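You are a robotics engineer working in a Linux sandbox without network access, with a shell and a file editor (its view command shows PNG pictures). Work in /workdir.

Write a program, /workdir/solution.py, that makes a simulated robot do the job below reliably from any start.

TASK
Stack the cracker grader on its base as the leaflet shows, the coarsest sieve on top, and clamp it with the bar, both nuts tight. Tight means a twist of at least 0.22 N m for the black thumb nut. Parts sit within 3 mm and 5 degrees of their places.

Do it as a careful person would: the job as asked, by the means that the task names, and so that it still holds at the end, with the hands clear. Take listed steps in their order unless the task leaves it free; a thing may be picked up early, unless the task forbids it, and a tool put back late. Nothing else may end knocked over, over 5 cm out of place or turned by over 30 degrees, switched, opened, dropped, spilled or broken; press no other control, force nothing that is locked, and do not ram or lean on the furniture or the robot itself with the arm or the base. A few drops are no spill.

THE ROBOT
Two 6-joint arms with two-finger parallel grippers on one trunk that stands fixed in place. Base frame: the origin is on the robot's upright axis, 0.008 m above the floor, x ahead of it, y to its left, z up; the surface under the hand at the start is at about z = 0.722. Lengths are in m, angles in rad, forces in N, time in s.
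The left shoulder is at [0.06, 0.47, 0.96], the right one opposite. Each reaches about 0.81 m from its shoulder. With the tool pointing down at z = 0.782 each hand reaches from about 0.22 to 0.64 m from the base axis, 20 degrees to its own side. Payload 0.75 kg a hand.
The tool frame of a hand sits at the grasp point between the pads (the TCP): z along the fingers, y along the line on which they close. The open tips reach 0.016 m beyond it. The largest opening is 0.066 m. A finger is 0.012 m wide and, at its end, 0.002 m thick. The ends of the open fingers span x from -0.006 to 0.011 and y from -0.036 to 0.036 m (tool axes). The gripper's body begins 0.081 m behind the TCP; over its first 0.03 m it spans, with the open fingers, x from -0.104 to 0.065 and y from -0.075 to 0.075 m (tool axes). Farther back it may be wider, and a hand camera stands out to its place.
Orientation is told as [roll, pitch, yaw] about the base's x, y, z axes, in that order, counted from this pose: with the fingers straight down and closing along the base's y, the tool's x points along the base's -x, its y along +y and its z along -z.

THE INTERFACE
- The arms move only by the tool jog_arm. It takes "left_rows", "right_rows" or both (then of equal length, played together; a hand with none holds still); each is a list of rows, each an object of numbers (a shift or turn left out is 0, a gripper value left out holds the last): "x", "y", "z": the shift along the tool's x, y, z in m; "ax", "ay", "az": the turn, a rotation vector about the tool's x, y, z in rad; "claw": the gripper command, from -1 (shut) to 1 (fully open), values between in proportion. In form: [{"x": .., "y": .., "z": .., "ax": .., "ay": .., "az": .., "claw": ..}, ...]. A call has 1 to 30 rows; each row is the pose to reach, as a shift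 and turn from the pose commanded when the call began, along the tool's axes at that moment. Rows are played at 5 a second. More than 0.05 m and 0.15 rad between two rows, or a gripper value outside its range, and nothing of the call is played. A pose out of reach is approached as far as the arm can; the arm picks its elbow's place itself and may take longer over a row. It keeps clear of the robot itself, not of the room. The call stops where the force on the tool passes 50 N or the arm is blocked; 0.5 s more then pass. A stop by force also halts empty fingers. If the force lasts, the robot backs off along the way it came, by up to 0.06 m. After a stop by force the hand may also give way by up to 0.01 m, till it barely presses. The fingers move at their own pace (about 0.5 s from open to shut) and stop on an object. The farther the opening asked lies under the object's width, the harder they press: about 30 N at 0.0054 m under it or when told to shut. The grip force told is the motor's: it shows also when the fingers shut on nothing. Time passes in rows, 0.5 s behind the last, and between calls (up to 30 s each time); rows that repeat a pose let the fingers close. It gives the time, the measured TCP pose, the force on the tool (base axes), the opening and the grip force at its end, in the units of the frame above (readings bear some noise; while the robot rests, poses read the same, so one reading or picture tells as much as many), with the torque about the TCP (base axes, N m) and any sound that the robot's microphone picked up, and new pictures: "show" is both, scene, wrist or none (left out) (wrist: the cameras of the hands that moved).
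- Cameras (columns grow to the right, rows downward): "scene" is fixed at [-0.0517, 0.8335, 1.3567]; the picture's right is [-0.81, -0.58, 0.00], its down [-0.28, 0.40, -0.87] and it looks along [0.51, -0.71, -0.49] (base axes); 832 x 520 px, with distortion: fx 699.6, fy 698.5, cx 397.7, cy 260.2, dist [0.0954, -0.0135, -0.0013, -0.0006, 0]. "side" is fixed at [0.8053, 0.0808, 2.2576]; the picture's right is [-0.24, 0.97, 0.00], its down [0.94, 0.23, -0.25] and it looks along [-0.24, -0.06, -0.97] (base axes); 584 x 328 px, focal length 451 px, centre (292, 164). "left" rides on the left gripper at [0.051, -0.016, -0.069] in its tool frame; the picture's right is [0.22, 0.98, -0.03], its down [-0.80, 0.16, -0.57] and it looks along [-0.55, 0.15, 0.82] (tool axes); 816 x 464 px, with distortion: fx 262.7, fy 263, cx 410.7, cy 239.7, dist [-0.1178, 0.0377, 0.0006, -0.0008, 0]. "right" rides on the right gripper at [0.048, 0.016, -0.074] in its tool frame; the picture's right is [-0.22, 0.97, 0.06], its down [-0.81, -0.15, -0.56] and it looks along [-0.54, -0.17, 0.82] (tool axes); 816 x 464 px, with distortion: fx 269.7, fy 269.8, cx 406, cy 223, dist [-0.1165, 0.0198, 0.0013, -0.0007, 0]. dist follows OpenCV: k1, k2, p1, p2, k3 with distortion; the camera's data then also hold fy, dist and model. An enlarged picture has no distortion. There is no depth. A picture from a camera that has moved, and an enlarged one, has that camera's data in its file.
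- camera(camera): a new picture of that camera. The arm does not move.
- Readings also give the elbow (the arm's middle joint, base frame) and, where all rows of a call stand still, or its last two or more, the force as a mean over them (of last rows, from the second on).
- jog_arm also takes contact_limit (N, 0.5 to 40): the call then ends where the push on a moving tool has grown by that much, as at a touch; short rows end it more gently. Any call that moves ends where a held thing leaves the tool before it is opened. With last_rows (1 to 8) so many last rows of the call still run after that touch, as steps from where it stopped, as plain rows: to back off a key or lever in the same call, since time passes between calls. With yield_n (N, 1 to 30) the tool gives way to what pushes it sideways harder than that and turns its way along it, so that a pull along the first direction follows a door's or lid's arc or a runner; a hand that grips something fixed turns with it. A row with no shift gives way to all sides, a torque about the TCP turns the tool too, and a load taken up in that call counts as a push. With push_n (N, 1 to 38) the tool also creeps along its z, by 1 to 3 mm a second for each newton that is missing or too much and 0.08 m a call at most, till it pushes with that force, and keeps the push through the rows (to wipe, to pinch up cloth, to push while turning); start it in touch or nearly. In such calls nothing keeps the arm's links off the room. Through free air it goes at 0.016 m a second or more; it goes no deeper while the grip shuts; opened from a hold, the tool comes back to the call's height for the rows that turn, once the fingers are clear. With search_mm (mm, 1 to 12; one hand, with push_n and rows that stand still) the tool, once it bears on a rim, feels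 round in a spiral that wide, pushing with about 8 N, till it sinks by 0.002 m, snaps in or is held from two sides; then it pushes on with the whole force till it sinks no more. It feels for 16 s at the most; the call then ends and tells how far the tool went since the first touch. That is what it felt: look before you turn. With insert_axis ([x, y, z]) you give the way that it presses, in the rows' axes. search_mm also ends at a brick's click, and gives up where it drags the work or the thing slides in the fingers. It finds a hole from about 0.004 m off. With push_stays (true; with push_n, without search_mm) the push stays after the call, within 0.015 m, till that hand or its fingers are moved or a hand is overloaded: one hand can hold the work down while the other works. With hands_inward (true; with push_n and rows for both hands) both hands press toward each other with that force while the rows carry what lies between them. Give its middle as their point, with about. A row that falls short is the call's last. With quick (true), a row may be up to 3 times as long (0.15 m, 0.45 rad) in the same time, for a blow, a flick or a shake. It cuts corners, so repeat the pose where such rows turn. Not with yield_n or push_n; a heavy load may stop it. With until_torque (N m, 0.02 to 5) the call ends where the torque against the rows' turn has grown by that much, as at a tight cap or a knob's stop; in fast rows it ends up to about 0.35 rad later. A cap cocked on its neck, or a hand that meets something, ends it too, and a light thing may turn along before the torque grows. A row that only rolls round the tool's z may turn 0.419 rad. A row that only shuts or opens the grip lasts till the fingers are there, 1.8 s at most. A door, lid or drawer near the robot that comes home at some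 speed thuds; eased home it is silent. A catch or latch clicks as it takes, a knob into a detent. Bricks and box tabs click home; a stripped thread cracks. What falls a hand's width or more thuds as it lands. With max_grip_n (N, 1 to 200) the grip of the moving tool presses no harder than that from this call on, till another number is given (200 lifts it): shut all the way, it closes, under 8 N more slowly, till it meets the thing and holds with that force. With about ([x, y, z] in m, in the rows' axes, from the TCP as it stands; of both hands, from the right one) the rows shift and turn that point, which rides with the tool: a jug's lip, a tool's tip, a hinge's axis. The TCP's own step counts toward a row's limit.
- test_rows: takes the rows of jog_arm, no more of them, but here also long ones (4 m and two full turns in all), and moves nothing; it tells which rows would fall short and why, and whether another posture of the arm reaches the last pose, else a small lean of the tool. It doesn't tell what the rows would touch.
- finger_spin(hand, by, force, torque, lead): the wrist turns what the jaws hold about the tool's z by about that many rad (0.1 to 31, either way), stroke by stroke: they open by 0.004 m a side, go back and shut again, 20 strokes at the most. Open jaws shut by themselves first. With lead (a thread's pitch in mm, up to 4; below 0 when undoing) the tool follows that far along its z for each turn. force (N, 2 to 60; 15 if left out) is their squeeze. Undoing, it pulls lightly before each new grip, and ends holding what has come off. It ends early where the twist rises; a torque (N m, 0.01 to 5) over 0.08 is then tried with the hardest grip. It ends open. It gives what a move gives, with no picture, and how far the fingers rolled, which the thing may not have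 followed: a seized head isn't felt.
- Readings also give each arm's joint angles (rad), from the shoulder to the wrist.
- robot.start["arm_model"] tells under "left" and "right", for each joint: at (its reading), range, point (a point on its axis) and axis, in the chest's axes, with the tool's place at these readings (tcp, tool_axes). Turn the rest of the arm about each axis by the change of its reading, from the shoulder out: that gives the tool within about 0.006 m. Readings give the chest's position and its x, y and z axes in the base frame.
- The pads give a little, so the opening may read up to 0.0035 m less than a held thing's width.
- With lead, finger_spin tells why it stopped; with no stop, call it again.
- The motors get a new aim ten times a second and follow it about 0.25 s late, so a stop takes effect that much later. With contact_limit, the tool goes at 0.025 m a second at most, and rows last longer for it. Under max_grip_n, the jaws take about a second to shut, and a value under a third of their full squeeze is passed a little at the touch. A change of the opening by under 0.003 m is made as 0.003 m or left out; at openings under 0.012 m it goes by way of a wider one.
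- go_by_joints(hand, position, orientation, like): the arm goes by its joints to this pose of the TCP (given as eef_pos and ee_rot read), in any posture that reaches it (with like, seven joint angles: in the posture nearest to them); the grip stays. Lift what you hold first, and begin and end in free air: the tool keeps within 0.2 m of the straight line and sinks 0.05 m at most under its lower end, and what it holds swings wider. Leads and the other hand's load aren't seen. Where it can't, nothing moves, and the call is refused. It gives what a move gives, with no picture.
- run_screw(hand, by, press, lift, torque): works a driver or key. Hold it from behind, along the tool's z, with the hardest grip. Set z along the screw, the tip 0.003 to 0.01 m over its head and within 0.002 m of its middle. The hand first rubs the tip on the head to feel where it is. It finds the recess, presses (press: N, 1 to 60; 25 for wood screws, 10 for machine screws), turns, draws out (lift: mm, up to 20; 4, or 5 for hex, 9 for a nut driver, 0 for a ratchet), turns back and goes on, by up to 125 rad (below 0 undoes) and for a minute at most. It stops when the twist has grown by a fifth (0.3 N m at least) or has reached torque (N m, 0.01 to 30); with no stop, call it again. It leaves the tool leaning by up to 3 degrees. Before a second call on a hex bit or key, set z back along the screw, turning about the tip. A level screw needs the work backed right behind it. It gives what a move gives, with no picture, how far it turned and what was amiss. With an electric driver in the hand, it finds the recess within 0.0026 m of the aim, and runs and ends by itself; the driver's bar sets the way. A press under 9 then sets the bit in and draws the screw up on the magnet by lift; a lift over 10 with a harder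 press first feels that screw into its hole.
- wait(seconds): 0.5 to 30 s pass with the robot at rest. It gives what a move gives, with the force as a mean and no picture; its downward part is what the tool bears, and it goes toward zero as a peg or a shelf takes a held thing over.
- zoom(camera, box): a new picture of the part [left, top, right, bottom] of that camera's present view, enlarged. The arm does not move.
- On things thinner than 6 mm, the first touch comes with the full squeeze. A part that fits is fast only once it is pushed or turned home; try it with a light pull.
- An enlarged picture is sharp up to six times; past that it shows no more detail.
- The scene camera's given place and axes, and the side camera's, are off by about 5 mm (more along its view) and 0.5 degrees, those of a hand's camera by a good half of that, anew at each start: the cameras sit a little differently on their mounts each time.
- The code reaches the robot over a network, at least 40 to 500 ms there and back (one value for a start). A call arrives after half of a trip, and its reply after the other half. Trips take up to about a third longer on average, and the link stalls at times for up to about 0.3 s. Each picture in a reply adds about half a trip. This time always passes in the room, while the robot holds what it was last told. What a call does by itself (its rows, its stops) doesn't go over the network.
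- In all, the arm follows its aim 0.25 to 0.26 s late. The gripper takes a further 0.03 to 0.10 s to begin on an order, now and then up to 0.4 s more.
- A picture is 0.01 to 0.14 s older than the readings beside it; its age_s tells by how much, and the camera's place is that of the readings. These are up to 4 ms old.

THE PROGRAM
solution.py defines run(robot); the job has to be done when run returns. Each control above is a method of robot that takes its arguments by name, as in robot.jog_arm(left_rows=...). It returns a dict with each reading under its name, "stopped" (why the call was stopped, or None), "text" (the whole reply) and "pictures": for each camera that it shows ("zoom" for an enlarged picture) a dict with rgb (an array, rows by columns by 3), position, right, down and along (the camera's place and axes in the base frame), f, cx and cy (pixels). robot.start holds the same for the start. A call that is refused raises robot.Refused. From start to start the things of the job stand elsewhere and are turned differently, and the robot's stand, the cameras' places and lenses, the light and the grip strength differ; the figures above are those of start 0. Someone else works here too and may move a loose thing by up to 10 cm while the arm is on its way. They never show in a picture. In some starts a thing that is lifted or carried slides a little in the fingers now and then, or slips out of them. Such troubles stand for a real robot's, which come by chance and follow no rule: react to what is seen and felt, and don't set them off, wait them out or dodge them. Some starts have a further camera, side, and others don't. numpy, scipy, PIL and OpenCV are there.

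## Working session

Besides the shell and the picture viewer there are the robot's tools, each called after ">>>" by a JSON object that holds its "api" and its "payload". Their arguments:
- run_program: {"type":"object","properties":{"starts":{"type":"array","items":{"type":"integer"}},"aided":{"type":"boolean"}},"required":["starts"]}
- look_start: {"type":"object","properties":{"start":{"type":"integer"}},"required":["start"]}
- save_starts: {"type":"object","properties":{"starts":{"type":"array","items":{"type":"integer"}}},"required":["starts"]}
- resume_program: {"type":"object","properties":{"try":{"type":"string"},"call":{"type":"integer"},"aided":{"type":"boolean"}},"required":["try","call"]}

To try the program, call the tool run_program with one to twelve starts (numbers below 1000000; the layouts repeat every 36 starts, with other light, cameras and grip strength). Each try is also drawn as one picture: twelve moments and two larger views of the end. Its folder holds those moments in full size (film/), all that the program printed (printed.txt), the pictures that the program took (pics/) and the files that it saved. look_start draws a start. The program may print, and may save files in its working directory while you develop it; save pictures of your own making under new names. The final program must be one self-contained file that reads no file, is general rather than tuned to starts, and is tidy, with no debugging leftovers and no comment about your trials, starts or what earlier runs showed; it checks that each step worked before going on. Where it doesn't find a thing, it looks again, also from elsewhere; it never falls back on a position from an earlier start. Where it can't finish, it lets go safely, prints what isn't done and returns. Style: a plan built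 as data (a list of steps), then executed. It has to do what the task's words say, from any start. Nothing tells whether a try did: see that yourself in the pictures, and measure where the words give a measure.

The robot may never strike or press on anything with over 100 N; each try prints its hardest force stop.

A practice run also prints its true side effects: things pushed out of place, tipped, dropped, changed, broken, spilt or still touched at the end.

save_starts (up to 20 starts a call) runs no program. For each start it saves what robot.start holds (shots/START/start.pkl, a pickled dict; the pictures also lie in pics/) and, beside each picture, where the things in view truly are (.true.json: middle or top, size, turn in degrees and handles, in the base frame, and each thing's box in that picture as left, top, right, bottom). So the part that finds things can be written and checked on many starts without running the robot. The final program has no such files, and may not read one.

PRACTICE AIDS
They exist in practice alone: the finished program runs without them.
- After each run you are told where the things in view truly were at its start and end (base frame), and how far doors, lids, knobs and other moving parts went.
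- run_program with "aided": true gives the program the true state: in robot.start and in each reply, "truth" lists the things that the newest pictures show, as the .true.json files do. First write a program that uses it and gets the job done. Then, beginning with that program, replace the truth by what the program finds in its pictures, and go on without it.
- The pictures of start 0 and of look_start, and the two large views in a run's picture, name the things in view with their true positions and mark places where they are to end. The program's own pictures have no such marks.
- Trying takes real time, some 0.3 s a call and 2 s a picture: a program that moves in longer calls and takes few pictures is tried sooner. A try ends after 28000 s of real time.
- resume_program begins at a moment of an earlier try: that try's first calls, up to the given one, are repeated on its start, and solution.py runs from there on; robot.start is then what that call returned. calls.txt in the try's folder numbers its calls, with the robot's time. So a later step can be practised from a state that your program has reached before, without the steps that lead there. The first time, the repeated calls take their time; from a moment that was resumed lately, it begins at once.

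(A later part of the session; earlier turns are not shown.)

>>> {"api": "run_program", "payload": {"starts": [1031,1056,1115,1134,1172,1199,1302,1340], "aided": true}}

```text
start 1031: the program ran to its end; ended at 2027 s after 837 calls; force stops 0; side effects: none; picture: runs/031_start1031/film.png
truly, at the start (base frame, m): grader base middle [0.537, 0.113, 0.835], turned 95.0 degrees; crumb pan middle [0.513, -0.121, 0.754], turned -97.0 degrees; fine sieve middle [0.515, -0.33, 0.754], turned -87.0 degrees; medium sieve middle [0.398, 0.497, 0.754], turned -92.0 degrees; coarse sieve middle [0.386, 0.331, 0.754], turned -148.0 degrees; grader lid middle [0.594, 0.46, 0.75], turned 86.0 degrees; clamp bar middle [0.348, -0.142, 0.742], turned 72.0 degrees; black thumb nut middle [0.544, -0.251, 0.743], turned -40.0 degrees; black thumb nut middle [0.386, -0.256, 0.743], turned 31.0 degrees; grader parts board middle [0.456, -0.194, 0.732], turned -91.0 degrees; grader parts board middle [0.476, 0.395, 0.732], turned -94.0 degrees; brown mailer left inner wall middle [0.349, -0.44, 0.73], turned to 0.0 degrees (shut 90.0, open 0.0)
truly, at the end (base frame, m): grader base middle [0.533, 0.11, 0.835], turned 94.0 degrees; crumb pan middle [0.533, 0.11, 0.794], turned 51.0 degrees; fine sieve middle [0.533, 0.11, 0.822], turned 39.0 degrees; medium sieve middle [0.533, 0.11, 0.851], turned 46.0 degrees; coarse sieve middle [0.533, 0.11, 0.88], turned 17.0 degrees; grader lid middle [0.533, 0.109, 0.904], turned 21.0 degrees; clamp bar middle [0.532, 0.109, 0.925], turned 94.0 degrees; black thumb nut middle [0.526, 0.197, 0.938], turned 123.0 degrees; black thumb nut middle [0.539, 0.024, 0.938], turned -86.0 degrees; brown mailer left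 wall top middle [0.36, -0.467, 0.73], turned to 0.0 degrees (shut 90.0, open 0.0); brown mailer left outer wall middle [0.372, -0.495, 0.73], turned to 0.0 degrees (shut 90.0, open 0.0); brown mailer left front ear middle [0.293, -0.531, 0.73], turned to -0.0 degrees (shut 90.0, open 0.0); brown mailer left inner wall middle [0.349, -0.44, 0.73], turned to 0.0 degrees (shut 90.0, open 0.0); brown mailer left back ear middle [0.453, -0.463, 0.73], turned to 0.0 degrees (shut 90.0, open 0.0); brown mailer front wall middle [0.34, -0.644, 0.73], turned to 0.0 degrees (shut 90.0, open 0.0); brown mailer middle [0.421, -0.61, 0.73], turned -67.0 degrees
truly, parts that move: brown mailer left inner wall turns from 90 (shut) to 0 (open) degrees: 0 at the start, 0 to 0 on the way, 0 at the end; brown mailer left outer wall turns from 90 (shut) to 0 (open) degrees: 0 at the start, 0 to 0 on the way, 0 at the end; brown mailer left wall top turns from 90 (shut) to 0 (open) degrees: 0 at the start, 0 to 0 on the way, 0 at the end; brown mailer left front ear turns from 90 (shut) to 0 (open) degrees: -0 at the start, -0 to -0 on the way, -0 at the end; brown mailer left back ear turns from 90 (shut) to 0 (open) degrees: 0 at the start, 0 to 0 on the way, 0 at the end; brown mailer front wall turns from 90 (shut) to 0 (open) degrees: 0 at the start, 0 to 0 on the way, 0 at the end; brown mailer left lid wing turns from 90 (shut) to 0 (open) degrees: 0 at the start, 0 to 0 on the way, 0 at the end; brown mailer back wall turns from 90 (shut) to 0 (open) degrees: -0 at the start, -0 to -0 on the way, -0 at the end

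start 1056: the program ran to its end; ended at 1547 s after 663 calls; force stops 0; side effects: none; picture: runs/031_start1056/film.png
truly, at the start (base frame, m): grader base middle [0.373, 0.08, 0.843], turned 3.0 degrees; crumb pan middle [0.312, 0.434, 0.759], turned 53.0 degrees; fine sieve middle [0.577, -0.321, 0.759], turned 76.0 degrees; medium sieve middle [0.339, 0.286, 0.759], turned -179.0 degrees; coarse sieve middle [0.473, 0.448, 0.759], turned 28.0 degrees; grader lid middle [0.529, -0.118, 0.754], turned -137.0 degrees; clamp bar middle [0.36, -0.19, 0.746], turned 93.0 degrees; black thumb nut middle [0.41, -0.199, 0.747], turned -65.0 degrees; black thumb nut middle [0.416, -0.263, 0.747], turned 121.0 degrees; grader parts board middle [0.45, -0.191, 0.736], turned -87.0 degrees; grader parts board middle [0.396, 0.384, 0.736], turned -89.0 degrees; brown mailer left inner wall middle [0.447, -0.384, 0.734], turned to 0.0 degrees (shut 90.0, open 0.0); brown mailer left wall top middle [0.448, -0.413, 0.734], turned to 0.0 degrees (shut 90.0, open 0.0)
truly, at the end (base frame, m): grader base middle [0.373, 0.081, 0.843], turned 3.0 degrees; crumb pan middle [0.373, 0.082, 0.8], turned 115.0 degrees; fine sieve middle [0.373, 0.081, 0.83], turned 107.0 degrees; medium sieve middle [0.373, 0.08, 0.86], turned -66.0 degrees; coarse sieve middle [0.373, 0.081, 0.89], turned 121.0 degrees; grader lid middle [0.372, 0.08, 0.915], turned -120.0 degrees; clamp bar middle [0.374, 0.081, 0.936], turned 4.0 degrees; black thumb nut middle [0.463, 0.086, 0.949], turned 62.0 degrees; black thumb nut middle [0.283, 0.076, 0.949], turned 27.0 degrees; brown mailer left front ear middle [0.363, -0.45, 0.734], turned to -0.0 degrees (shut 90.0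, open 0.0); brown mailer front wall middle [0.367, -0.572, 0.734], turned to 0.0 degrees (shut 90.0, open 0.0); grader parts board middle [0.396, 0.384, 0.736], turned -89.0 degrees; brown mailer left outer wall middle [0.449, -0.443, 0.734], turned to 0.0 degrees (shut 90.0, open 0.0); brown mailer left wall top middle [0.448, -0.413, 0.734], turned to 0.0 degrees (shut 90.0, open 0.0); brown mailer middle [0.454, -0.568, 0.734], turned -88.0 degrees; brown mailer left inner wall middle [0.447, -0.384, 0.734], turned to 0.0 degrees (shut 90.0, open 0.0)
truly, parts that move: brown mailer left inner wall turns from 90 (shut) to 0 (open) degrees: 0 at the start, 0 to 0 on the way, 0 at the end; brown mailer left wall top turns from 90 (shut) to 0 (open) degrees: 0 at the start, 0 to 0 on the way, 0 at the end; brown mailer left front ear turns from 90 (shut) to 0 (open) degrees: -0 at the start, -0 to -0 on the way, -0 at the end; brown mailer front wall turns from 90 (shut) to 0 (open) degrees: 0 at the start, 0 to 0 on the way, 0 at the end; brown mailer left outer wall turns from 90 (shut) to 0 (open) degrees: 0 at the start, 0 to 0 on the way, 0 at the end; brown mailer right front ear turns from 90 (shut) to 0 (open) degrees: -0 at the start, -0 to -0 on the way, -0 at the end; brown mailer left back ear turns from 90 (shut) to 0 (open) degrees: 0 at the start, 0 to 0 on the way, 0 at the end; brown mailer right outer wall turns from 90 (shut) to 0 (open) degrees: 0 at the start, 0 to 0 on the way, 0 at the end

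start 1115: the program ran to its end; ended at 1539 s after 705 calls; force stops 0; side effects: none; picture: runs/031_start1115/film.png
truly, at the start (base frame, m): grader base middle [0.425, 0.054, 0.834], turned -90.0 degrees; crumb pan middle [0.614, -0.356, 0.756], turned -179.0 degrees; fine sieve middle [0.597, -0.142, 0.756], turned -116.0 degrees; medium sieve middle [0.336, 0.452, 0.756], turned 121.0 degrees; coarse sieve middle [0.422, 0.293, 0.756], turned -52.0 degrees; grader lid middle [0.511, 0.501, 0.752], turned -8.0 degrees; clamp bar middle [0.393, -0.214, 0.745], turned 97.0 degrees; black thumb nut middle [0.593, 0.006, 0.738], turned -117.0 degrees; black thumb nut middle [0.449, -0.306, 0.745], turned 81.0 degrees; grader parts board middle [0.502, -0.228, 0.735], turned -90.0 degrees; brown mailer left inner wall middle [0.389, -0.418, 0.733], turned to 0.0 degrees (shut 90.0, open 0.0); brown mailer left wall top middle [0.398, -0.446, 0.733], turned to 0.0 degrees (shut 90.0, open 0.0); brown mailer left back ear middle [0.491, -0.447, 0.733], turned to 0.0 degrees (shut 90.0, open 0.0); brown mailer left outer wall middle [0.409, -0.474, 0.733], turned to 0.0 degrees (shut 90.0, open 0.0); brown mailer left lid wing middle [0.581, -0.432, 0.733], turned to 0.0 degrees (shut 90.0, open 0.0); brown mailer left front ear middle [0.328, -0.506, 0.733], turned to -0.0 degrees (shut 90.0, open 0.0)
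truly, at the end (base frame, m): grader base middle [0.425, 0.054, 0.834], turned -90.0 degrees; crumb pan middle [0.425, 0.054, 0.794], turned -114.0 degrees; fine sieve middle [0.424, 0.055, 0.822], turned -91.0 degrees; medium sieve middle [0.424, 0.055, 0.85], turned -81.0 degrees; coarse sieve middle [0.424, 0.054, 0.878], turned 33.0 degrees; grader lid middle [0.424, 0.054, 0.901], turned 161.0 degrees; clamp bar middle [0.425, 0.054, 0.921], turned 90.0 degrees; black thumb nut middle [0.424, 0.137, 0.933], turned -161.0 degrees; black thumb nut middle [0.425, -0.03, 0.933], turned -122.0 degrees; brown mailer left front ear middle [0.328, -0.506, 0.733], turned to -0.0 degrees (shut 90.0, open 0.0); brown mailer left outer wall middle [0.409, -0.474, 0.733], turned to 0.0 degrees (shut 90.0, open 0.0); brown mailer left wall top middle [0.398, -0.446, 0.733], turned to 0.0 degrees (shut 90.0, open 0.0); brown mailer left inner wall middle [0.389, -0.418, 0.733], turned to 0.0 degrees (shut 90.0, open 0.0); grader parts board middle [0.397, 0.386, 0.735], turned -86.0 degrees; brown mailer front wall middle [0.368, -0.621, 0.733], turned to 0.0 degrees (shut 90.0, open 0.0); brown mailer middle [0.451, -0.591, 0.733], turned -70.0 degrees
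truly, parts that move: brown mailer left inner wall turns from 90 (shut) to 0 (open) degrees: 0 at the start, 0 to 0 on the way, 0 at the end; brown mailer left wall top turns from 90 (shut) to 0 (open) degrees: 0 at the start, 0 to 0 on the way, 0 at the end; brown mailer left back ear turns from 90 (shut) to 0 (open) degrees: 0 at the start, 0 to 0 on the way, 0 at the end; brown mailer left outer wall turns from 90 (shut) to 0 (open) degrees: 0 at the start, 0 to 0 on the way, 0 at the end; brown mailer left lid wing turns from 90 (shut) to 0 (open) degrees: 0 at the start, 0 to 0 on the way, 0 at the end; brown mailer left front ear turns from 90 (shut) to 0 (open) degrees: -0 at the start, -0 to -0 on the way, -0 at the end; brown mailer front wall turns from 90 (shut) to 0 (open) degrees: 0 at the start, 0 to 0 on the way, 0 at the end; brown mailer back wall turns from 90 (shut) to 0 (open) degrees: -0 at the start, -0 to -0 on the way, -0 at the end

start 1134: the program ran to its end; ended at 1682 s after 668 calls; force stops 0; side effects: none; picture: runs/031_start1134/film.png
truly, at the start (base frame, m): grader base middle [0.495, 0.043, 0.831], turned 86.0 degrees; crumb pan middle [0.64, -0.201, 0.757], turned 116.0 degrees; fine sieve middle [0.599, 0.378, 0.757], turned 107.0 degrees; medium sieve middle [0.451, 0.406, 0.757], turned 169.0 degrees; coarse sieve middle [0.426, 0.226, 0.757], turned -101.0 degrees; grader lid middle [0.594, -0.406, 0.752], turned -76.0 degrees; clamp bar middle [0.372, -0.252, 0.746], turned 88.0 degrees; black thumb nut middle [0.423, -0.13, 0.746], turned -3.0 degrees; black thumb nut middle [0.441, -0.333, 0.746], turned -37.0 degrees; grader parts board middle [0.49, -0.265, 0.736], turned -94.0 degrees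; grader parts board middle [0.507, 0.314, 0.736], turned -96.0 degrees
truly, at the end (base frame, m): grader base middle [0.495, 0.042, 0.831], turned 86.0 degrees; crumb pan middle [0.494, 0.043, 0.792], turned 146.0 degrees; fine sieve middle [0.494, 0.043, 0.819], turned 71.0 degrees; medium sieve middle [0.494, 0.043, 0.846], turned -107.0 degrees; coarse sieve middle [0.494, 0.042, 0.873], turned 3.0 degrees; grader lid middle [0.493, 0.042, 0.895], turned -70.0 degrees; clamp bar middle [0.494, 0.042, 0.914], turned -94.0 degrees; black thumb nut middle [0.5, 0.123, 0.927], turned 18.0 degrees; black thumb nut middle [0.489, -0.038, 0.927], turned 52.0 degrees; brown mailer left inner wall middle [0.28, -0.519, 0.733], turned to 0.0 degrees (shut 90.0, open 0.0); brown mailer left wall top middle [0.295, -0.544, 0.733], turned to 0.0 degrees (shut 90.0, open 0.0); brown mailer left back ear middle [0.386, -0.529, 0.733], turned to 0.0 degrees (shut 90.0, open 0.0); brown mailer left outer wall middle [0.31, -0.57, 0.733], turned to 0.0 degrees (shut 90.0, open 0.0); brown mailer left lid wing middle [0.472, -0.498, 0.733], turned to 0.0 degrees (shut 90.0, open 0.0); brown mailer left front ear middle [0.236, -0.616, 0.733], turned to -0.0 degrees (shut 90.0, open 0.0); brown mailer back wall middle [0.448, -0.634, 0.733], turned to -0.0 degrees (shut 90.0, open 0.0)
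truly, parts that move: brown mailer left inner wall turns from 90 (shut) to 0 (open) degrees: 0 at the start, 0 to 0 on the way, 0 at the end; brown mailer left wall top turns from 90 (shut) to 0 (open) degrees: 0 at the start, 0 to 0 on the way, 0 at the end; brown mailer left back ear turns from 90 (shut) to 0 (open) degrees: 0 at the start, 0 to 0 on the way, 0 at the end; brown mailer left outer wall turns from 90 (shut) to 0 (open) degrees: 0 at the start, 0 to 0 on the way, 0 at the end; brown mailer left lid wing turns from 90 (shut) to 0 (open) degrees: 0 at the start, 0 to 0 on the way, 0 at the end; brown mailer left front ear turns from 90 (shut) to 0 (open) degrees: -0 at the start, -0 to -0 on the way, -0 at the end; brown mailer back wall turns from 90 (shut) to 0 (open) degrees: -0 at the start, -0 to -0 on the way, -0 at the end; brown mailer lid turns from 90 (shut) to 0 (open) degrees: -0 at the start, -0 to -0 on the way, -0 at the end

start 1172: the program ran to its end; ended at 1454 s after 655 calls; force stops 0; side effects: none; picture: runs/031_start1172/film.png
truly, at the start (base frame, m): grader base middle [0.519, -0.01, 0.824], turned 68.0 degrees; crumb pan middle [0.599, -0.401, 0.753], turned -32.0 degrees; fine sieve middle [0.543, -0.238, 0.753], turned -112.0 degrees; medium sieve middle [0.508, 0.356, 0.753], turned 126.0 degrees; coarse sieve middle [0.342, 0.215, 0.753], turned -161.0 degrees; grader lid middle [0.325, 0.366, 0.749], turned -117.0 degrees; clamp bar middle [0.381, -0.272, 0.742], turned 65.0 degrees; black thumb nut middle [0.351, -0.17, 0.743], turned -60.0 degrees; black thumb nut middle [0.436, -0.349, 0.743], turned 134.0 degrees; grader parts board middle [0.44, 0.289, 0.733], turned -88.0 degrees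; grader parts board middle [0.472, -0.3, 0.733], turned -98.0 degrees
truly, at the end (base frame, m): grader base middle [0.519, -0.01, 0.824], turned 68.0 degrees; crumb pan middle [0.52, -0.01, 0.787], turned 49.0 degrees; fine sieve middle [0.52, -0.011, 0.813], turned -152.0 degrees; medium sieve middle [0.52, -0.01, 0.839], turned -169.0 degrees; coarse sieve middle [0.52, -0.009, 0.865], turned -39.0 degrees; grader lid middle [0.519, -0.01, 0.887], turned 63.0 degrees; clamp bar middle [0.52, -0.01, 0.905], turned -111.0 degrees; black thumb nut middle [0.548, 0.063, 0.917], turned 93.0 degrees; black thumb nut middle [0.491, -0.082, 0.917], turned 41.0 degrees; brown mailer front wall middle [0.359, -0.609, 0.73], turned to 0.0 degrees (shut 90.0, open 0.0); brown mailer left front ear middle [0.448, -0.526, 0.73], turned to -0.0 degrees (shut 90.0, open 0.0); brown mailer right front ear middle [0.271, -0.693, 0.73], turned to -0.0 degrees (shut 90.0, open 0.0); brown mailer middle [0.419, -0.672, 0.73], turned -137.0 degrees; brown mailer left outer wall middle [0.51, -0.587, 0.73], turned to 0.0 degrees (shut 90.0, open 0.0); grader parts board middle [0.44, 0.289, 0.733], turned -88.0 degrees; brown mailer left wall top middle [0.532, -0.566, 0.73], turned to 0.0 degrees (shut 90.0, open 0.0)
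truly, parts that move: brown mailer front wall turns from 90 (shut) to 0 (open) degrees: 0 at the start, 0 to 0 on the way, 0 at the end; brown mailer left front ear turns from 90 (shut) to 0 (open) degrees: -0 at the start, -0 to -0 on the way, -0 at the end; brown mailer left outer wall turns from 90 (shut) to 0 (open) degrees: 0 at the start, 0 to 0 on the way, 0 at the end; brown mailer right front ear turns from 90 (shut) to 0 (open) degrees: -0 at the start, -0 to -0 on the way, -0 at the end; brown mailer left wall top turns from 90 (shut) to 0 (open) degrees: 0 at the start, 0 to 0 on the way, 0 at the end; brown mailer left inner wall turns from 90 (shut) to 0 (open) degrees: 0 at the start, 0 to 0 on the way, 0 at the end; brown mailer right outer wall turns from 90 (shut) to 0 (open) degrees: 0 at the start, 0 to 0 on the way, 0 at the end; brown mailer left back ear turns from 90 (shut) to 0 (open) degrees: 0 at the start, 0 to 0 on the way, 0 at the end

start 1199: the program ran to its end; ended at 1424 s after 668 calls; force stops 0; side effects: none; picture: runs/031_start1199/film.png
truly, at the start (base frame, m): grader base middle [0.517, 0.005, 0.834], turned 74.0 degrees; crumb pan middle [0.392, 0.206, 0.755], turned -136.0 degrees; medium sieve middle [0.595, 0.387, 0.755], turned -18.0 degrees; fine sieve middle [0.413, 0.349, 0.755], turned 175.0 degrees; coarse sieve middle [0.55, -0.204, 0.755], turned 146.0 degrees; grader lid middle [0.594, -0.386, 0.751], turned -56.0 degrees; clamp bar middle [0.382, -0.295, 0.744], turned 99.0 degrees; black thumb nut middle [0.388, -0.136, 0.737], turned -19.0 degrees; black thumb nut middle [0.45, -0.348, 0.744], turned 140.0 degrees; grader parts board middle [0.473, -0.286, 0.734], turned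 -84.0 degrees; grader parts board middle [0.476, 0.295, 0.734], turned -93.0 degrees; brown mailer left inner wall middle [0.366, -0.501, 0.732], turned to 0.0 degrees (shut 90.0, open 0.0)
truly, at the end (base frame, m): grader base middle [0.517, 0.005, 0.834], turned 74.0 degrees; crumb pan middle [0.517, 0.004, 0.794], turned -3.0 degrees; medium sieve middle [0.517, 0.005, 0.822], turned -7.0 degrees; fine sieve middle [0.517, 0.004, 0.85], turned -81.0 degrees; coarse sieve middle [0.518, 0.003, 0.879], turned 123.0 degrees; grader lid middle [0.519, 0.004, 0.902], turned 37.0 degrees; clamp bar middle [0.517, 0.004, 0.922], turned -106.0 degrees; black thumb nut middle [0.541, 0.086, 0.935], turned -102.0 degrees; black thumb nut middle [0.493, -0.077, 0.935], turned -60.0 degrees; brown mailer left inner wall middle [0.366, -0.501, 0.732], turned to 0.0 degrees (shut 90.0, open 0.0); brown mailer left wall top middle [0.371, -0.53, 0.732], turned to 0.0 degrees (shut 90.0, open 0.0); brown mailer left outer wall middle [0.376, -0.559, 0.732], turned to 0.0 degrees (shut 90.0, open 0.0); brown mailer left front ear middle [0.291, -0.576, 0.732], turned to -0.0 degrees (shut 90.0, open 0.0); brown mailer left back ear middle [0.462, -0.548, 0.732], turned to 0.0 degrees (shut 90.0, open 0.0); brown mailer middle [0.396, -0.682, 0.732], turned -81.0 degrees; brown mailer front wall middle [0.309, -0.697, 0.732], turned to 0.0 degrees (shut 90.0, open 0.0)
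truly, parts that move: brown mailer left inner wall turns from 90 (shut) to 0 (open) degrees: 0 at the start, 0 to 0 on the way, 0 at the end; brown mailer left wall top turns from 90 (shut) to 0 (open) degrees: 0 at the start, 0 to 0 on the way, 0 at the end; brown mailer left outer wall turns from 90 (shut) to 0 (open) degrees: 0 at the start, 0 to 0 on the way, 0 at the end; brown mailer left front ear turns from 90 (shut) to 0 (open) degrees: -0 at the start, -0 to -0 on the way, -0 at the end; brown mailer left back ear turns from 90 (shut) to 0 (open) degrees: 0 at the start, 0 to 0 on the way, 0 at the end; brown mailer front wall turns from 90 (shut) to 0 (open) degrees: 0 at the start, 0 to 0 on the way, 0 at the end; brown mailer left lid wing turns from 90 (shut) to 0 (open) degrees: 0 at the start, 0 to 0 on the way, 0 at the end; brown mailer back wall turns from 90 (shut) to 0 (open) degrees: -0 at the start, -0 to -0 on the way, -0 at the end

start 1302: the program ran to its end; ended at 1434 s after 629 calls; force stops 0; side effects: none; picture: runs/031_start1302/film.png
truly, at the start (base frame, m): grader base middle [0.433, 0.076, 0.832], turned -84.0 degrees; crumb pan middle [0.575, -0.301, 0.749], turned -40.0 degrees; medium sieve middle [0.506, -0.137, 0.749], turned 138.0 degrees; fine sieve middle [0.319, 0.455, 0.749], turned 41.0 degrees; coarse sieve middle [0.514, 0.485, 0.749], turned -174.0 degrees; grader lid middle [0.344, 0.284, 0.744], turned 101.0 degrees; clamp bar middle [0.319, -0.153, 0.737], turned -64.0 degrees; black thumb nut middle [0.396, -0.084, 0.738], turned -157.0 degrees; black thumb nut middle [0.37, -0.283, 0.738], turned 172.0 degrees; grader parts board middle [0.441, -0.22, 0.727], turned -91.0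 degrees; grader parts board middle [0.406, 0.38, 0.727], turned -83.0 degrees
truly, at the end (base frame, m): grader base middle [0.434, 0.076, 0.832], turned -84.0 degrees; crumb pan middle [0.434, 0.075, 0.79], turned -51.0 degrees; medium sieve middle [0.433, 0.075, 0.819], turned 120.0 degrees; fine sieve middle [0.433, 0.076, 0.849], turned -154.0 degrees; coarse sieve middle [0.433, 0.076, 0.879], turned 99.0 degrees; grader lid middle [0.434, 0.075, 0.904], turned -137.0 degrees; clamp bar middle [0.435, 0.075, 0.925], turned -84.0 degrees; black thumb nut middle [0.425, 0.164, 0.938], turned 152.0 degrees; black thumb nut middle [0.442, -0.013, 0.938], turned -50.0 degrees; brown mailer left front ear middle [0.348, -0.565, 0.724], turned to -0.0 degrees (shut 90.0, open 0.0); brown mailer left inner wall middle [0.426, -0.492, 0.724], turned to 0.0 degrees (shut 90.0, open 0.0); brown mailer left wall top middle [0.43, -0.521, 0.724], turned to 0.0 degrees (shut 90.0, open 0.0); brown mailer left outer wall middle [0.434, -0.55, 0.724], turned to 0.0 degrees (shut 90.0, open 0.0); grader parts board middle [0.406, 0.38, 0.727], turned -83.0 degrees; brown mailer front wall middle [0.364, -0.686, 0.724], turned to 0.0 degrees (shut 90.0, open 0.0); brown mailer left back ear middle [0.52, -0.541, 0.724], turned to 0.0 degrees (shut 90.0, open 0.0)
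truly, parts that move: brown mailer left front ear turns from 90 (shut) to 0 (open) degrees: -0 at the start, -0 to -0 on the way, -0 at the end; brown mailer left inner wall turns from 90 (shut) to 0 (open) degrees: 0 at the start, 0 to 0 on the way, 0 at the end; brown mailer left wall top turns from 90 (shut) to 0 (open) degrees: 0 at the start, 0 to 0 on the way, 0 at the end; brown mailer left outer wall turns from 90 (shut) to 0 (open) degrees: 0 at the start, 0 to 0 on the way, 0 at the end; brown mailer left back ear turns from 90 (shut) to 0 (open) degrees: 0 at the start, 0 to 0 on the way, 0 at the end; brown mailer front wall turns from 90 (shut) to 0 (open) degrees: 0 at the start, 0 to 0 on the way, 0 at the end; brown mailer left lid wing turns from 90 (shut) to 0 (open) degrees: 0 at the start, 0 to 0 on the way, 0 at the end; brown mailer back wall turns from 90 (shut) to 0 (open) degrees: -0 at the start, -0 to -0 on the way, -0 at the end

start 1340: the program ran to its end; ended at 1421 s after 652 calls; force stops 0; side effects: none; picture: runs/031_start1340/film.png
truly, at the start (base frame, m): grader base middle [0.447, 0.014, 0.827], turned -79.0 degrees; crumb pan middle [0.492, 0.267, 0.755], turned 56.0 degrees; fine sieve middle [0.365, 0.38, 0.755], turned 127.0 degrees; medium sieve middle [0.609, -0.371, 0.755], turned 106.0 degrees; coarse sieve middle [0.501, 0.433, 0.755], turned -117.0 degrees; grader lid middle [0.556, -0.21, 0.751], turned -93.0 degrees; clamp bar middle [0.37, -0.247, 0.744], turned -77.0 degrees; black thumb nut middle [0.323, -0.302, 0.737], turned -86.0 degrees; black thumb nut middle [0.451, -0.32, 0.745], turned -107.0 degrees; grader parts board middle [0.443, 0.329, 0.735], turned -83.0 degrees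; grader parts board middle [0.478, -0.249, 0.735], turned -84.0 degrees
truly, at the end (base frame, m): grader base middle [0.448, 0.011, 0.827], turned -79.0 degrees; crumb pan middle [0.447, 0.012, 0.79], turned -15.0 degrees; fine sieve middle [0.447, 0.012, 0.816], turned -125.0 degrees; medium sieve middle [0.446, 0.011, 0.842], turned 166.0 degrees; coarse sieve middle [0.445, 0.011, 0.868], turned -61.0 degrees; grader lid middle [0.445, 0.011, 0.89], turned -163.0 degrees; clamp bar middle [0.447, 0.01, 0.908], turned 101.0 degrees; black thumb nut middle [0.433, 0.088, 0.92], turned 108.0 degrees; black thumb nut middle [0.462, -0.066, 0.92], turned 77.0 degrees; brown mailer left front ear middle [0.433, -0.511, 0.732], turned to -0.0 degrees (shut 90.0, open 0.0); brown mailer front wall middle [0.4, -0.629, 0.732], turned to 0.0 degrees (shut 90.0, open 0.0); brown mailer left outer wall middle [0.518, -0.531, 0.732], turned to 0.0 degrees (shut 90.0, open 0.0); brown mailer left wall top middle [0.526, -0.503, 0.732], turned to 0.0 degrees (shut 90.0, open 0.0); grader parts board middle [0.443, 0.329, 0.735], turned -83.0 degrees; brown mailer left inner wall middle [0.533, -0.474, 0.732], turned to 0.0 degrees (shut 90.0, open 0.0); brown mailer middle [0.485, -0.652, 0.732], turned -105.0 degrees
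truly, parts that move: brown mailer left front ear turns from 90 (shut) to 0 (open) degrees: -0 at the start, -0 to -0 on the way, -0 at the end; brown mailer front wall turns from 90 (shut) to 0 (open) degrees: 0 at the start, 0 to 0 on the way, 0 at the end; brown mailer left outer wall turns from 90 (shut) to 0 (open) degrees: 0 at the start, 0 to 0 on the way, 0 at the end; brown mailer left wall top turns from 90 (shut) to 0 (open) degrees: 0 at the start, 0 to 0 on the way, 0 at the end; brown mailer left inner wall turns from 90 (shut) to 0 (open) degrees: 0 at the start, 0 to 0 on the way, 0 at the end; brown mailer right front ear turns from 90 (shut) to 0 (open) degrees: -0 at the start, -0 to -0 on the way, -0 at the end; brown mailer left back ear turns from 90 (shut) to 0 (open) degrees: 0 at the start, 0 to 0 on the way, 0 at the end; brown mailer left lid wing turns from 90 (shut) to 0 (open) degrees: 0 at the start, 0 to 0 on the way, 0 at the end
```

```bash
cd /workdir; dev/sm 031 190 20
```

```text
== 031_start1031 837 2026.6 s real time 3604
 612 1343 tightened 0.94 gap 0.39 left -0.3 T(529 201 938 y122 t0) T(536 114 835 y94 t0 s1.032)
 802 1940 tightened 0.48 gap 0.31 left 1.5 T(539 24 938 y-86 t0) T(533 110 835 y94 t0 s1.032)
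  end T(533 110 835 y94 t0 s1.032) p(-0.2 -0.2|0 0) f(-0.3 -0.2|0 0) m(-0.2 -0.4|0 0) c(0.4 -0.5|0 0) l(-0.1 -1.3|0 -1) b(-0.4 -1.2|-1 -1)
== 031_start1056 663 1546.5 s real time 2195
 [call 275 jog_arm ['stopped: stopped in row 6 (right hand): the held thing left the tool; the commanded pose is now the measured one', 'stopped in row 6 (right hand): the held thing left th
Trouble at 'put the lid on': the right arm stopped: stopped in row 6 (right hand): the held thing left the tool; the commanded pose is now the measured one
Trouble at 'start the first nut': the nut is not where it was
 530 1126 tightened 0.56 gap 0.16 left -0.4 T(463 86 949 y61 t0) T(373 81 843 y3 t0 s1.070)
 660 1532 tightened 0.53 gap 0.11 left -0.2 T(283 76 949 y27 t0) T(373 81 843 y3 t0 s1.070)
  end T(373 81 843 y3 t0 s1.070) p(0.2 0.5|0 1) f(0.0 -0.2|0 0) m(0.2 -0.4|0 -1) c(-0.0 -0.1|0 0) l(-0.5 -0.9|-1 -1) b(0.6 -0.1|1 0)
== 031_start1115 705 1538.7 s real time 2092
 [call 71 jog_arm ['stopped: stopped in row 5 (right hand): the held thing left the tool; the commanded pose is now the measured one', 'stopped in row 5 (right hand): the held thing left the
Trouble at 'set the pan on the base': the right arm stopped: stopped in row 5 (right hand): the held thing left the tool; the commanded pose is now the measured one
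Trouble at 'set the coarse sieve on top': the coarse sieve is not where it was
 573 1126 tightened 0.49 gap 0.19 left -1.1 T(424 138 933 y-161 t0) T(425 55 834 y-90 t0 s0.995)
 703 1528 tightened 0.47 gap 0.28 left 0.3 T(425 -30 933 y-122 t0) T(425 54 834 y-90 t0 s0.995)
  end T(425 54 834 y-90 t0 s0.995) p(-0.1 0.9|0 0) f(-0.4 1.1|-1 1) m(-0.6 0.9|-1 1) c(-0.7 0.5|-1 0) l(-0.4 0.3|-1 0) b(-0.0 0.1|0 0)
== 031_start1134 668 1681.8 s real time 2348
 507 1141 tightened 0.47 gap 0.18 left -0.5 T(500 124 927 y18 t0) T(495 43 831 y86 t0 s0.964)
 666 1670 tightened 0.44 gap 0.19 left -0.3 T(489 -38 927 y52 t0) T(495 42 831 y86 t0 s0.964)
  end T(495 42 831 y86 t0 s0.964) p(-0.6 0.7|-1 1) f(-1.1 0.7|-1 1) m(-1.1 0.1|-1 1) c(-0.8 -0.2|-1 0) l(-1.4 0.1|-2 0) b(-0.7 -0.3|-1 0)
== 031_start1172 655 1453.9 s real time 2313
 512 1002 tightened 0.48 gap 0.20 left -0.5 T(548 63 917 y92 t0) T(519 -9 824 y68 t0 s0.930)
 653 1443 tightened 0.43 gap 0.12 left -0.2 T(491 -82 917 y41 t0) T(519 -10 824 y68 t0 s0.930)
  end T(519 -10 824 y68 t0 s0.930) p(0.7 -0.1|1 0) f(0.5 -0.4|1 -1) m(0.2 0.1|1 0) c(0.5 0.4|1 1) l(-0.2 -0.0|0 0) b(0.1 -0.4|1 0)
== 031_start1199 668 1424.0 s real time 2146
 528 998 tightened 0.42 gap 0.08 left 0.1 T(541 86 935 y-103 t0) T(517 5 834 y74 t0 s1.011)
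 666 1413 tightened 0.57 gap 0.08 left 0.4 T(493 -77 935 y-60 t0) T(517 5 834 y74 t0 s1.011)
  end T(517 5 834 y74 t0 s1.011) p(-0.1 -0.2|0 -1) m(-0.0 -0.1|0 0) f(0.2 -0.4|0 -1) c(0.7 -1.2|1 -2) l(1.7 -1.1|2 -1) b(0.5 -0.7|0 -1)
== 031_start1302 629 1434.2 s real time 2124
 496 1015 tightened 0.47 gap 0.18 left -0.4 T(424 165 938 y152 t0) T(433 76 832 y-84 t0 s1.061)
 626 1421 tightened 0.60 gap 0.16 left -0.2 T(442 -13 938 y-50 t0) T(434 76 832 y-84 t0 s1.061)
  end T(434 76 832 y-84 t0 s1.061) p(0.0 -0.9|0 -1) m(-0.3 -0.6|-1 -1) f(-0.4 -0.1|-1 0) c(-0.4 0.0|-1 0) l(0.1 -0.9|0 -1) b(1.1 -1.0|1 -1)
== 031_start1340 652 1421.1 s real time 2163
Trouble at 'put the lid on': the lid is not where it was
 467 922 tightened 0.46 gap 0.24 left -0.8 T(431 93 920 y107 t0) T(446 16 827 y-79 t0 s0.932)
 626 1369 tightened 0.42 gap 0.22 left -0.1 T(462 -66 920 y77 t0) T(448 11 827 y-79 t0 s0.932)
  end T(448 11 827 y-79 t0 s0.932) p(-0.4 0.5|-1 1) f(-1.0 0.3|-1 1) m(-1.6 0.0|-2 0) c(-2.1 -0.0|-3 0) l(-1.9 -0.1|-3 0) b(-0.5 -1.0|-1 -1)
```

```bash
cd /workdir && for s in 1340 1199; do dev/lg 031_start$s | grep -E "fitted| base \[.*T\(|STEP|creep|wrench|nudge" | grep -v gauge | sed -E 's/base \[[^T]*T/base T/' | cut -c1-200; done
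```

```text
STEP 0 calibrate the arms 0 0 cpu 1
STEP 1 find the base 50 96 cpu 8
STEP 2 find the parts 50 96 cpu 41
STEP 3 read the sieves' order from the leaflet 50 96 cpu 94
STEP 4 measure the base 52 130 cpu 95
 58 144 base T(447 14 827 y-79 t0 s0.932)
STEP 5 set the pan on the base 58 144 cpu 97
 94 185 fitted pan T(447 14 827 y-79 t0 s0.932) p(0.6 0.4|0 0)
STEP 6 set the first sieve on the pan 94 185 cpu 100
 134 238 fitted fine sieve T(447 14 827 y-79 t0 s0.932) p(0.8 -0.5|0 0) f(0.1 0.5|0 1)
STEP 7 set the second sieve on the first 134 238 cpu 104
 172 290 fitted medium sieve T(447 14 827 y-79 t0 s0.932) p(0.3 1.0|0 0) f(0.1 1.4|-1 0) m(-0.4 1.8|-1 1)
STEP 8 set the coarse sieve on top 172 290 cpu 107
 215 347 fitted coarse sieve T(447 14 827 y-79 t0 s0.932) p(0.3 -0.7|0 0) f(0.6 -0.9|0 -1) m(0.7 -1.1|0 0) c(-0.3 -0.7|0 -1)
STEP 9 put the lid on 215 347 cpu 109
 276 440 fitted lid T(447 14 827 y-79 t0 s0.932) p(0.3 0.5|0 0) f(0.6 0.2|0 -1) m(0.6 0.5|0 0) c(0.7 0.5|0 0) l(0.6 -0.4|0 0)
STEP 10 lay the bar over the studs 276 440 cpu 114
 326 518 fitted bar T(446 14 827 y-79 t0 s0.932) p(-0.3 0.5|0 0) f(-0.2 0.1|1 -1) m(-0.1 0.3|1 0) c(0.1 0.4|1 0) l(0.4 0.1|1 0) b(-0.4 -0.9|0 -1)
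STEP 11 start the first nut 326 518 cpu 119
 368 591 wrench right sweep 40 lean 37 left 39.1
 375 611 creep [-0.34 -0.9 0. ] drift [-0.17 -0.45 0. ] sweep 40
STEP 12 tighten the first nut 383 630 cpu 123
 392 651 wrench left sweep 280 lean 8 left 35.9
 405 731 creep [-0.49 0.59 0. ] drift [-0.25 0.3 0. ] sweep 280
 418 811 creep [0.73 0.28 0. ] drift [0.12 0.43 0. ] sweep 280
 462 907 base T(446 16 827 y-79 t0 s0.932) p(0.1 0.0|0 0) f(0.2 -0.4|0 -1) m(0.3 -0.1|0 0) c(0.4 -0.1|0 0) l(0.9 -0.4|1 -1) b(-0.4 -0.9|0 -1)
STEP 13 start the second nut 467 922 cpu 131
 531 1039 wrench right sweep 110 lean 16 left 40.0
STEP 14 tighten the second nut 539 1066 cpu 141
 549 1082 wrench right sweep 140 lean 23 left 36.2
 620 1352 base T(448 11 827 y-79 t0 s0.932) p(-0.4 0.6|-1 1) f(-1.0 0.3|-1 1) m(-1.6 0.0|-2 0) c(-2.1 -0.0|-3 0) l(-1.9 -0.2|-3 0) b(-0.2 -1.1|-1 -1)
STEP 15 see that the layers stand in line 626 1369 cpu 149
 626 1369 nudge left 0.86 8 [-0.99 0.16]
 649 1408 base T(448 11 827 y-79 t0 s0.932) p(-0.4 0.5|-1 1) f(-1.0 0.3|-1 1) m(-1.6 0.0|-2 0) c(-2.1 -0.0|-3 0) l(-1.9 -0.1|-3 0) b(-0.5 -1.0|-1 -1)
STEP 0 calibrate the arms 0 0 cpu 1
STEP 1 find the base 51 99 cpu 11
STEP 2 find the parts 51 99 cpu 42
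STEP 3 read the sieves' order from the leaflet 51 99 cpu 88
STEP 4 measure the base 53 133 cpu 90
 60 158 base T(517 5 834 y74 t0 s1.011)
STEP 5 set the pan on the base 60 158 cpu 92
 130 241 fitted pan T(517 5 834 y74 t0 s1.011) p(-0.7 0.3|-1 0)
STEP 6 set the first sieve on the pan 130 241 cpu 97
 176 294 fitted medium sieve T(517 5 834 y74 t0 s1.011) p(0.5 -0.9|0 -1) m(1.0 0.2|1 0)
STEP 7 set the second sieve on the first 176 294 cpu 100
 238 367 fitted fine sieve T(517 5 834 y74 t0 s1.011) p(0.2 -0.7|0 0) m(-0.1 -1.0|-1 0) f(-0.7 -0.6|-1 -1)
STEP 8 set the coarse sieve on top 238 367 cpu 105
 292 433 fitted coarse sieve T(517 5 834 y74 t0 s1.011) p(-0.4 0.1|0 0) m(-0.6 0.6|-1 0) f(-0.4 0.4|0 0) c(-1.2 -0.9|-1 -1)
STEP 9 put the lid on 292 433 cpu 107
 337 494 fitted lid T(517 5 834 y74 t0 s1.011) p(0.0 0.8|0 0) m(-0.4 1.0|-1 0) f(-0.1 0.7|0 0) c(0.0 0.4|0 -1) l(0.8 -0.2|1 -1)
STEP 10 lay the bar over the studs 337 494 cpu 110
 386 578 fitted bar T(517 5 834 y74 t0 s1.011) p(0.0 0.8|0 0) m(-0.2 0.5|-1 0) f(-0.3 0.3|0 0) c(-0.4 0.3|0 -1) l(0.4 0.3|1 -1) b(0.4 0.1|0 0)
STEP 11 start the first nut 386 578 cpu 114
 426 649 wrench left sweep 90 lean 36 left 40.0
STEP 12 tighten the first nut 434 677 cpu 119
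 442 692 wrench left sweep 100 lean 37 left 36.2
 522 979 base T(517 5 834 y74 t0 s1.011) p(-0.3 0.2|0 0) m(-0.6 0.6|-1 0) f(-0.5 0.2|0 0) c(-0.4 -0.3|0 -1) l(0.4 -0.3|1 -1) b(0.4 -0.4|0 -1)
STEP 13 start the second nut 528 998 cpu 126
 563 1067 wrench right sweep 100 lean 23 left 45.5
STEP 14 tighten the second nut 573 1104 cpu 131
 583 1127 wrench right sweep 110 lean 23 left 36.7
 661 1400 base T(517 5 834 y74 t0 s1.011) p(-0.1 -0.2|0 -1) m(-0.0 -0.1|0 0) f(0.2 -0.4|0 -1) c(0.7 -1.2|1 -2) l(1.7 -1.1|2 -1) b(0.5 -0.7|0 -1)
STEP 15 see that the layers stand in line 666 1413 cpu 139
```

```bash
cd /workdir && dev/lg 031_start1031 | awk '/STEP 12/,/STEP 15/' | grep -E "swing|twist|creep|wrench|STEP|tight" | grep -v "open 4" | cut -c1-150 | sed -E 's/T\(([0-9-]+ [0-9-]+) [0-9]+ (y[-0-9]+) t[0-9]+[^)]*\)/(\1 \2)/g' | tail -90
```

```text
 535 1052 swing 4.89 left 29.9 open 30.2 T 0.18 [-0.1 -0.2 2.5] Fz 5.2 (529 199 y32) (537 113 y95)
 539 1080 swing 4.89 left 25.1 open 30.2 T 0.16 [-0.57 -0.33 0.95] Fz 4.4 (529 199 y112) (537 113 y95)
 544 1108 swing 4.89 left 20.2 open 29.6 T 0.10 [-0.41 -0.11 -0.08] Fz 0.3 (529 199 y-169) (536 113 y95)
 548 1136 swing 4.89 left 15.3 open 29.9 T 0.12 [0.09 -0.03 -0.57] Fz -1.1 (529 199 y-86) (537 113 y95)
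 552 1163 swing 4.89 left 10.4 open 30.2 T 0.11 [-1.6 -0.8 0.6] Fz -0.9 (529 199 y-6) (537 113 y95)
 556 1192 swing 4.89 left 5.5 open 29.6 T 0.09 [-0.31 -0.03 -0.26] Fz -0.5 (529 199 y72) (536 113 y95)
 559 1211 swing 1.51 left 4.0 open 29.9 T 0.13 [-1. 0. 0.3] Fz 0.3 (528 200 y-14) (536 113 y95)
 560 1213 swing 1.74 left 3.8 open 29.6 T 0.16 [-0.93 0.27 0.16] Fz 7.2 (528 200 y-26) (536 113 y95)
 563 1218 twist -0.00
 564 1220 swing 1.96 left 3.6 open 29.6 T 0.06 [0.3 0.3 -2. ] Fz 14.2 (528 200 y-39) (536 113 y95)
 565 1222 swing 2.18 left 3.3 open 29.6 T 0.15 [0.2 0.4 -2.2] Fz 4.9 (528 200 y-52) (536 113 y95)
 566 1224 swing 2.41 left 3.1 open 29.6 T 0.09 [0.1 0. -2.2] Fz 7.5 (528 200 y-65) (536 113 y95)
 567 1226 swing 2.63 left 2.9 open 29.3 T 0.07 [-0.1 0.1 -2.1] Fz 7.6 (528 200 y-78) (536 113 y95)
 568 1227 swing 2.86 left 2.7 open 29.3 T 0.08 [-0.2 -0.1 -1.7] Fz 8.5 (528 200 y-90) (536 113 y95)
 569 1229 swing 3.08 left 2.4 open 29.3 T 0.10 [-0.4 -0.2 -1.9] Fz 6.3 (528 200 y-103) (536 113 y95)
 570 1231 swing 3.30 left 2.2 open 29.3 T 0.14 [-0.4 -0.3 -2.2] Fz 10.1 (528 200 y-116) (536 113 y95)
 571 1233 swing 3.53 left 2.0 open 29.3 T 0.14 [-0.8 -0.5 -2. ] Fz 9.8 (528 200 y-128) (536 113 y95)
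 572 1234 swing 3.75 left 1.8 open 29.3 T 0.17 [-0.8 -0.4 -1.8] Fz 10.0 (528 200 y-141) (536 113 y95)
 573 1236 swing 3.98 left 1.5 open 29.3 T 0.24 [-0.6 -0.4 -2.4] Fz 8.8 (528 200 y-154) (536 113 y95)
 574 1238 swing 4.20 left 1.3 open 29.3 T 0.19 [-0.9 -0.2 -2. ] Fz 5.2 (528 200 y-166) (536 113 y95)
 575 1240 swing 4.42 left 1.1 open 29.3 T 0.15 [-0.7 0. -2.1] Fz 10.3 (528 200 y-178) (536 113 y95)
 576 1241 swing 4.65 left 0.9 open 29.3 T 0.17 [-0.8 0.5 -1.8] Fz 10.8 (528 200 y170) (536 113 y95)
 577 1243 swing 4.87 left 0.6 open 29.3 T 0.14 [-0.7 0.6 -1.6] Fz 9.9 (528 200 y158) (536 113 y95)
 581 1260 swing 0.22 left 0.4 open 29.6 T 0.10 [0.27 0.64 0.49] Fz 15.6 (529 200 y146) (537 114 y95)
 582 1262 swing 0.45 left 0.2 open 29.6 T 0.43 [0.4 0.52 0.5 ] Fz 8.3 (529 200 y134) (537 114 y95)
 585 1267 twist 0.30
 586 1269 swing 0.58 left 0.1 open 29.3 T 0.24 [0.6 1.8 -2. ] Fz 7.2 (529 200 y133) (537 114 y95)
 589 1274 twist 0.15
 590 1276 swing 0.81 left -0.2 open 29.0 T 0.33 [0.6 0.8 -1.9] Fz 11.9 (529 200 y124) (537 114 y95)
 593 1281 twist 0.25
 594 1283 swing 0.95 left -0.3 open 31.9 T 1.06 [0.1 1.1 -3.5] Fz 10.6 (529 201 y122) (536 114 y94)
 597 1288 twist 0.94
 612 1343 tightened 0.94 gap 0.39 left -0.3 (529 201 y122) (536 114 y94)
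STEP 13 start the second nut 612 1343 cpu 168
 685 1527 wrench left sweep 60 lean 37 left 42.8
 686 1530 swing 1.05 left 41.8 open 29.6 T 0.25 [-1.3 0.6 0.7] Fz -3.3 (542 28 y137) (536 114 y94)
 688 1539 swing 1.05 left 40.7 open 29.6 T 0.25 [-1.9 -0.2 0.8] Fz -4.2 (542 28 y77) (536 114 y94)
 690 1547 swing 1.05 left 39.7 open 29.6 T 0.31 [-1.9 0.4 -1. ] Fz -3.8 (542 28 y16) (536 115 y94)
STEP 14 tighten the second nut 695 1558 cpu 187
 704 1575 wrench left sweep 80 lean 42 left 40.3
 705 1581 swing 1.40 left 39.0 open 29.9 T 0.24 [-1.9 -0.8 -4.4] Fz -4.2 (540 28 y-65) (535 115 y94)
 707 1590 swing 1.40 left 37.6 open 30.2 T 0.19 [-1.7 -2.4 -0.5] Fz -2.6 (540 28 y-145) (535 115 y94)
 709 1600 swing 1.40 left 36.2 open 29.6 T 0.21 [-1.8 -2. -0.7] Fz 0.2 (540 28 y135) (535 115 y94)
 711 1604 creep [-1.6 0.2 -0. ] drift [-0.81 0.08 -0. ] sweep 80
 712 1611 swing 1.40 left 34.8 open 29.6 T 0.17 [-2.1 -2.3 -1.3] Fz -1.7 (539 29 y51) (534 115 y93)
 714 1621 swing 1.40 left 33.4 open 30.2 T 0.16 [-2. -2.4 -0.1] Fz -0.1 (539 28 y-32) (534 115 y93)
 716 1631 swing 1.40 left 32.0 open 30.2 T 0.21 [-2.1 -2.3 0.7] Fz -0.5 (539 28 y-111) (534 115 y93)
 718 1635 creep [-1.6 0.3 0. ] drift [-1.6 0.2 -0. ] sweep 80
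 719 1642 swing 1.40 left 30.6 open 29.6 T 0.22 [-1.1 -2. 0.5] Fz -0.3 (538 29 y167) (534 115 y93)
 721 1652 swing 1.40 left 29.2 open 29.9 T 0.23 [-1.7 -2.5 0.8] Fz 0.4 (537 29 y84) (533 115 y93)
 723 1662 swing 1.40 left 27.8 open 30.2 T 0.21 [-1.8 -2.3 -0.5] Fz -3.5 (537 29 y3) (533 115 y93)
 725 1666 creep [-1.6 0. 0. ] drift [-2.5 0.2 -0. ] sweep 80
 726 1673 swing 1.40 left 26.4 open 29.6 T 0.22 [-0.3 -1.6 0.1] Fz -1.8 (537 29 y-75) (533 115 y93)
 728 1683 swing 1.40 left 25.0 open 29.9 T 0.26 [-0.3 -1.5 0.8] Fz 0.7 (537 29 y-160) (533 115 y93)
 730 1693 swing 1.40 left 23.6 open 30.2 T 0.29 [0.35 -0.74 -0.23] Fz -1.1 (538 28 y119) (533 115 y93)
 733 1703 swing 1.40 left 22.2 open 30.2 T 0.32 [2. -0.8 0.7] Fz 0.3 (540 27 y38) (534 113 y94)
 735 1713 swing 1.40 left 20.8 open 29.6 T 0.31 [2.2 0.2 -0.4] Fz 0.3 (540 27 y-44) (535 113 y94)
 737 1724 swing 1.40 left 19.4 open 29.9 T 0.34 [2.1 0.8 0.5] Fz 0.5 (540 27 y-130) (535 113 y94)
 739 1734 swing 1.40 left 18.0 open 30.2 T 0.32 [2.4 1.2 -0. ] Fz 0.9 (541 27 y148) (535 113 y94)
 741 1744 swing 1.40 left 16.6 open 30.2 T 0.38 [2.3 0.9 1.3] Fz -2.4 (541 27 y67) (535 113 y94)
 743 1754 swing 1.40 left 15.2 open 29.6 T 0.34 [2.8 1.6 0.5] Fz -0.8 (541 26 y-14) (535 113 y94)
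 745 1758 creep [3.2 -1.9 0. ] drift [-1.7 -0.2 -0. ] sweep 80
 746 1764 swing 1.40 left 13.8 open 29.9 T 0.31 [2.2 1.9 -0.1] Fz -0.9 (544 24 y-98) (536 111 y95)
 748 1774 swing 1.40 left 12.4 open 30.2 T 0.37 [2.1 1.1 0.3] Fz 0.3 (544 24 y179) (536 111 y95)
 750 1783 swing 1.40 left 11.0 open 30.2 T 0.34 [2.8 1.4 -0.2] Fz -0.2 (544 24 y96) (536 110 y95)
 752 1788 creep [3.4 -2.3 0. ] drift [0. -1.4 -0. ] sweep 80
 753 1794 swing 1.40 left 9.6 open 29.6 T 0.37 [1.7 1.8 0.5] Fz -2.4 (547 22 y17) (537 108 y96)
 755 1804 swing 1.40 left 8.2 open 29.9 T 0.25 [0.2 0.4 -1.1] Fz -4.2 (545 22 y-66) (537 109 y96)
 757 1813 swing 1.40 left 6.8 open 30.2 T 0.30 [0.06 -0.22 -0.13] Fz -0.7 (545 22 y-150) (536 109 y96)
 759 1817 creep [0.6 -1.8 -0. ] drift [0.3 -2.3 -0. ] sweep 80
 760 1824 swing 1.40 left 5.4 open 30.2 T 0.27 [-0.81 0.52 -0.37] Fz -1.6 (545 22 y128) (536 108 y96)
 762 1833 swing 1.40 left 4.0 open 29.6 T 0.30 [-0.6 -0.3 1.3] Fz -0.9 (545 22 y47) (536 108 y96)
 764 1840 swing 0.22 left 3.8 open 29.3 T 0.19 [0.4 -0.7 1.1] Fz 8.4 (545 22 y33) (536 108 y96)
 767 1844 twist -0.04
 768 1846 swing 0.45 left 3.6 open 29.3 T 0.20 [-2.8 -0.1 -3.1] Fz 6.8 (542 22 y19) (534 109 y95)
 769 1849 swing 0.67 left 3.4 open 29.3 T 0.07 [-3. -0.1 -3. ] Fz 4.9 (542 22 y6) (534 109 y95)
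 770 1851 swing 0.90 left 3.2 open 29.3 T 0.11 [-2.9 -0.7 -3.2] Fz 7.2 (542 22 y-7) (534 109 y95)
 771 1853 swing 1.12 left 2.9 open 29.3 T 0.17 [-3.1 -0.6 -3.2] Fz 6.4 (542 22 y-20) (534 109 y95)
 772 1854 swing 1.34 left 2.7 open 29.3 T 0.24 [-3.4 -0.3 -3.4] Fz 5.7 (542 22 y-33) (534 109 y95)
 775 1860 creep [-2.9 0.1 -0. ] drift [-1.2 -2.2 -0. ] sweep 80
 776 1863 swing 0.22 left 2.5 open 29.0 T 0.26 [-0.8 -0.4 1.3] Fz 7.8 (537 24 y-34) (532 110 y94)
 777 1864 swing 0.45 left 2.3 open 29.0 T 0.18 [-1.4 -1.3 1.4] Fz 9.2 (537 24 y-47) (532 110 y94)
 778 1867 swing 0.67 left 2.0 open 29.0 T 0.16 [-1.9 -2. 1.1] Fz 6.9 (537 24 y-61) (532 110 y94)
 779 1869 swing 0.90 left 1.8 open 29.0 T 0.28 [-2.6 -2.8 1. ] Fz 9.0 (537 24 y-73) (531 110 y94)
 780 1871 swing 1.12 left 1.6 open 29.0 T 0.60 [-3.3 -3.4 0.5] Fz 9.9 (537 24 y-82) (531 110 y94)
 783 1876 twist 0.42
 784 1878 swing 1.22 left 1.5 open 29.0 T 0.77 [-1.7 -2.2 2.1] Fz 8.3 (540 24 y-85) (533 110 y94)
 787 1883 twist 0.48
 802 1940 tightened 0.48 gap 0.31 left 1.5 (539 24 y-86) (533 110 y94)
STEP 15 see that the layers stand in line 802 1940 cpu 197
```

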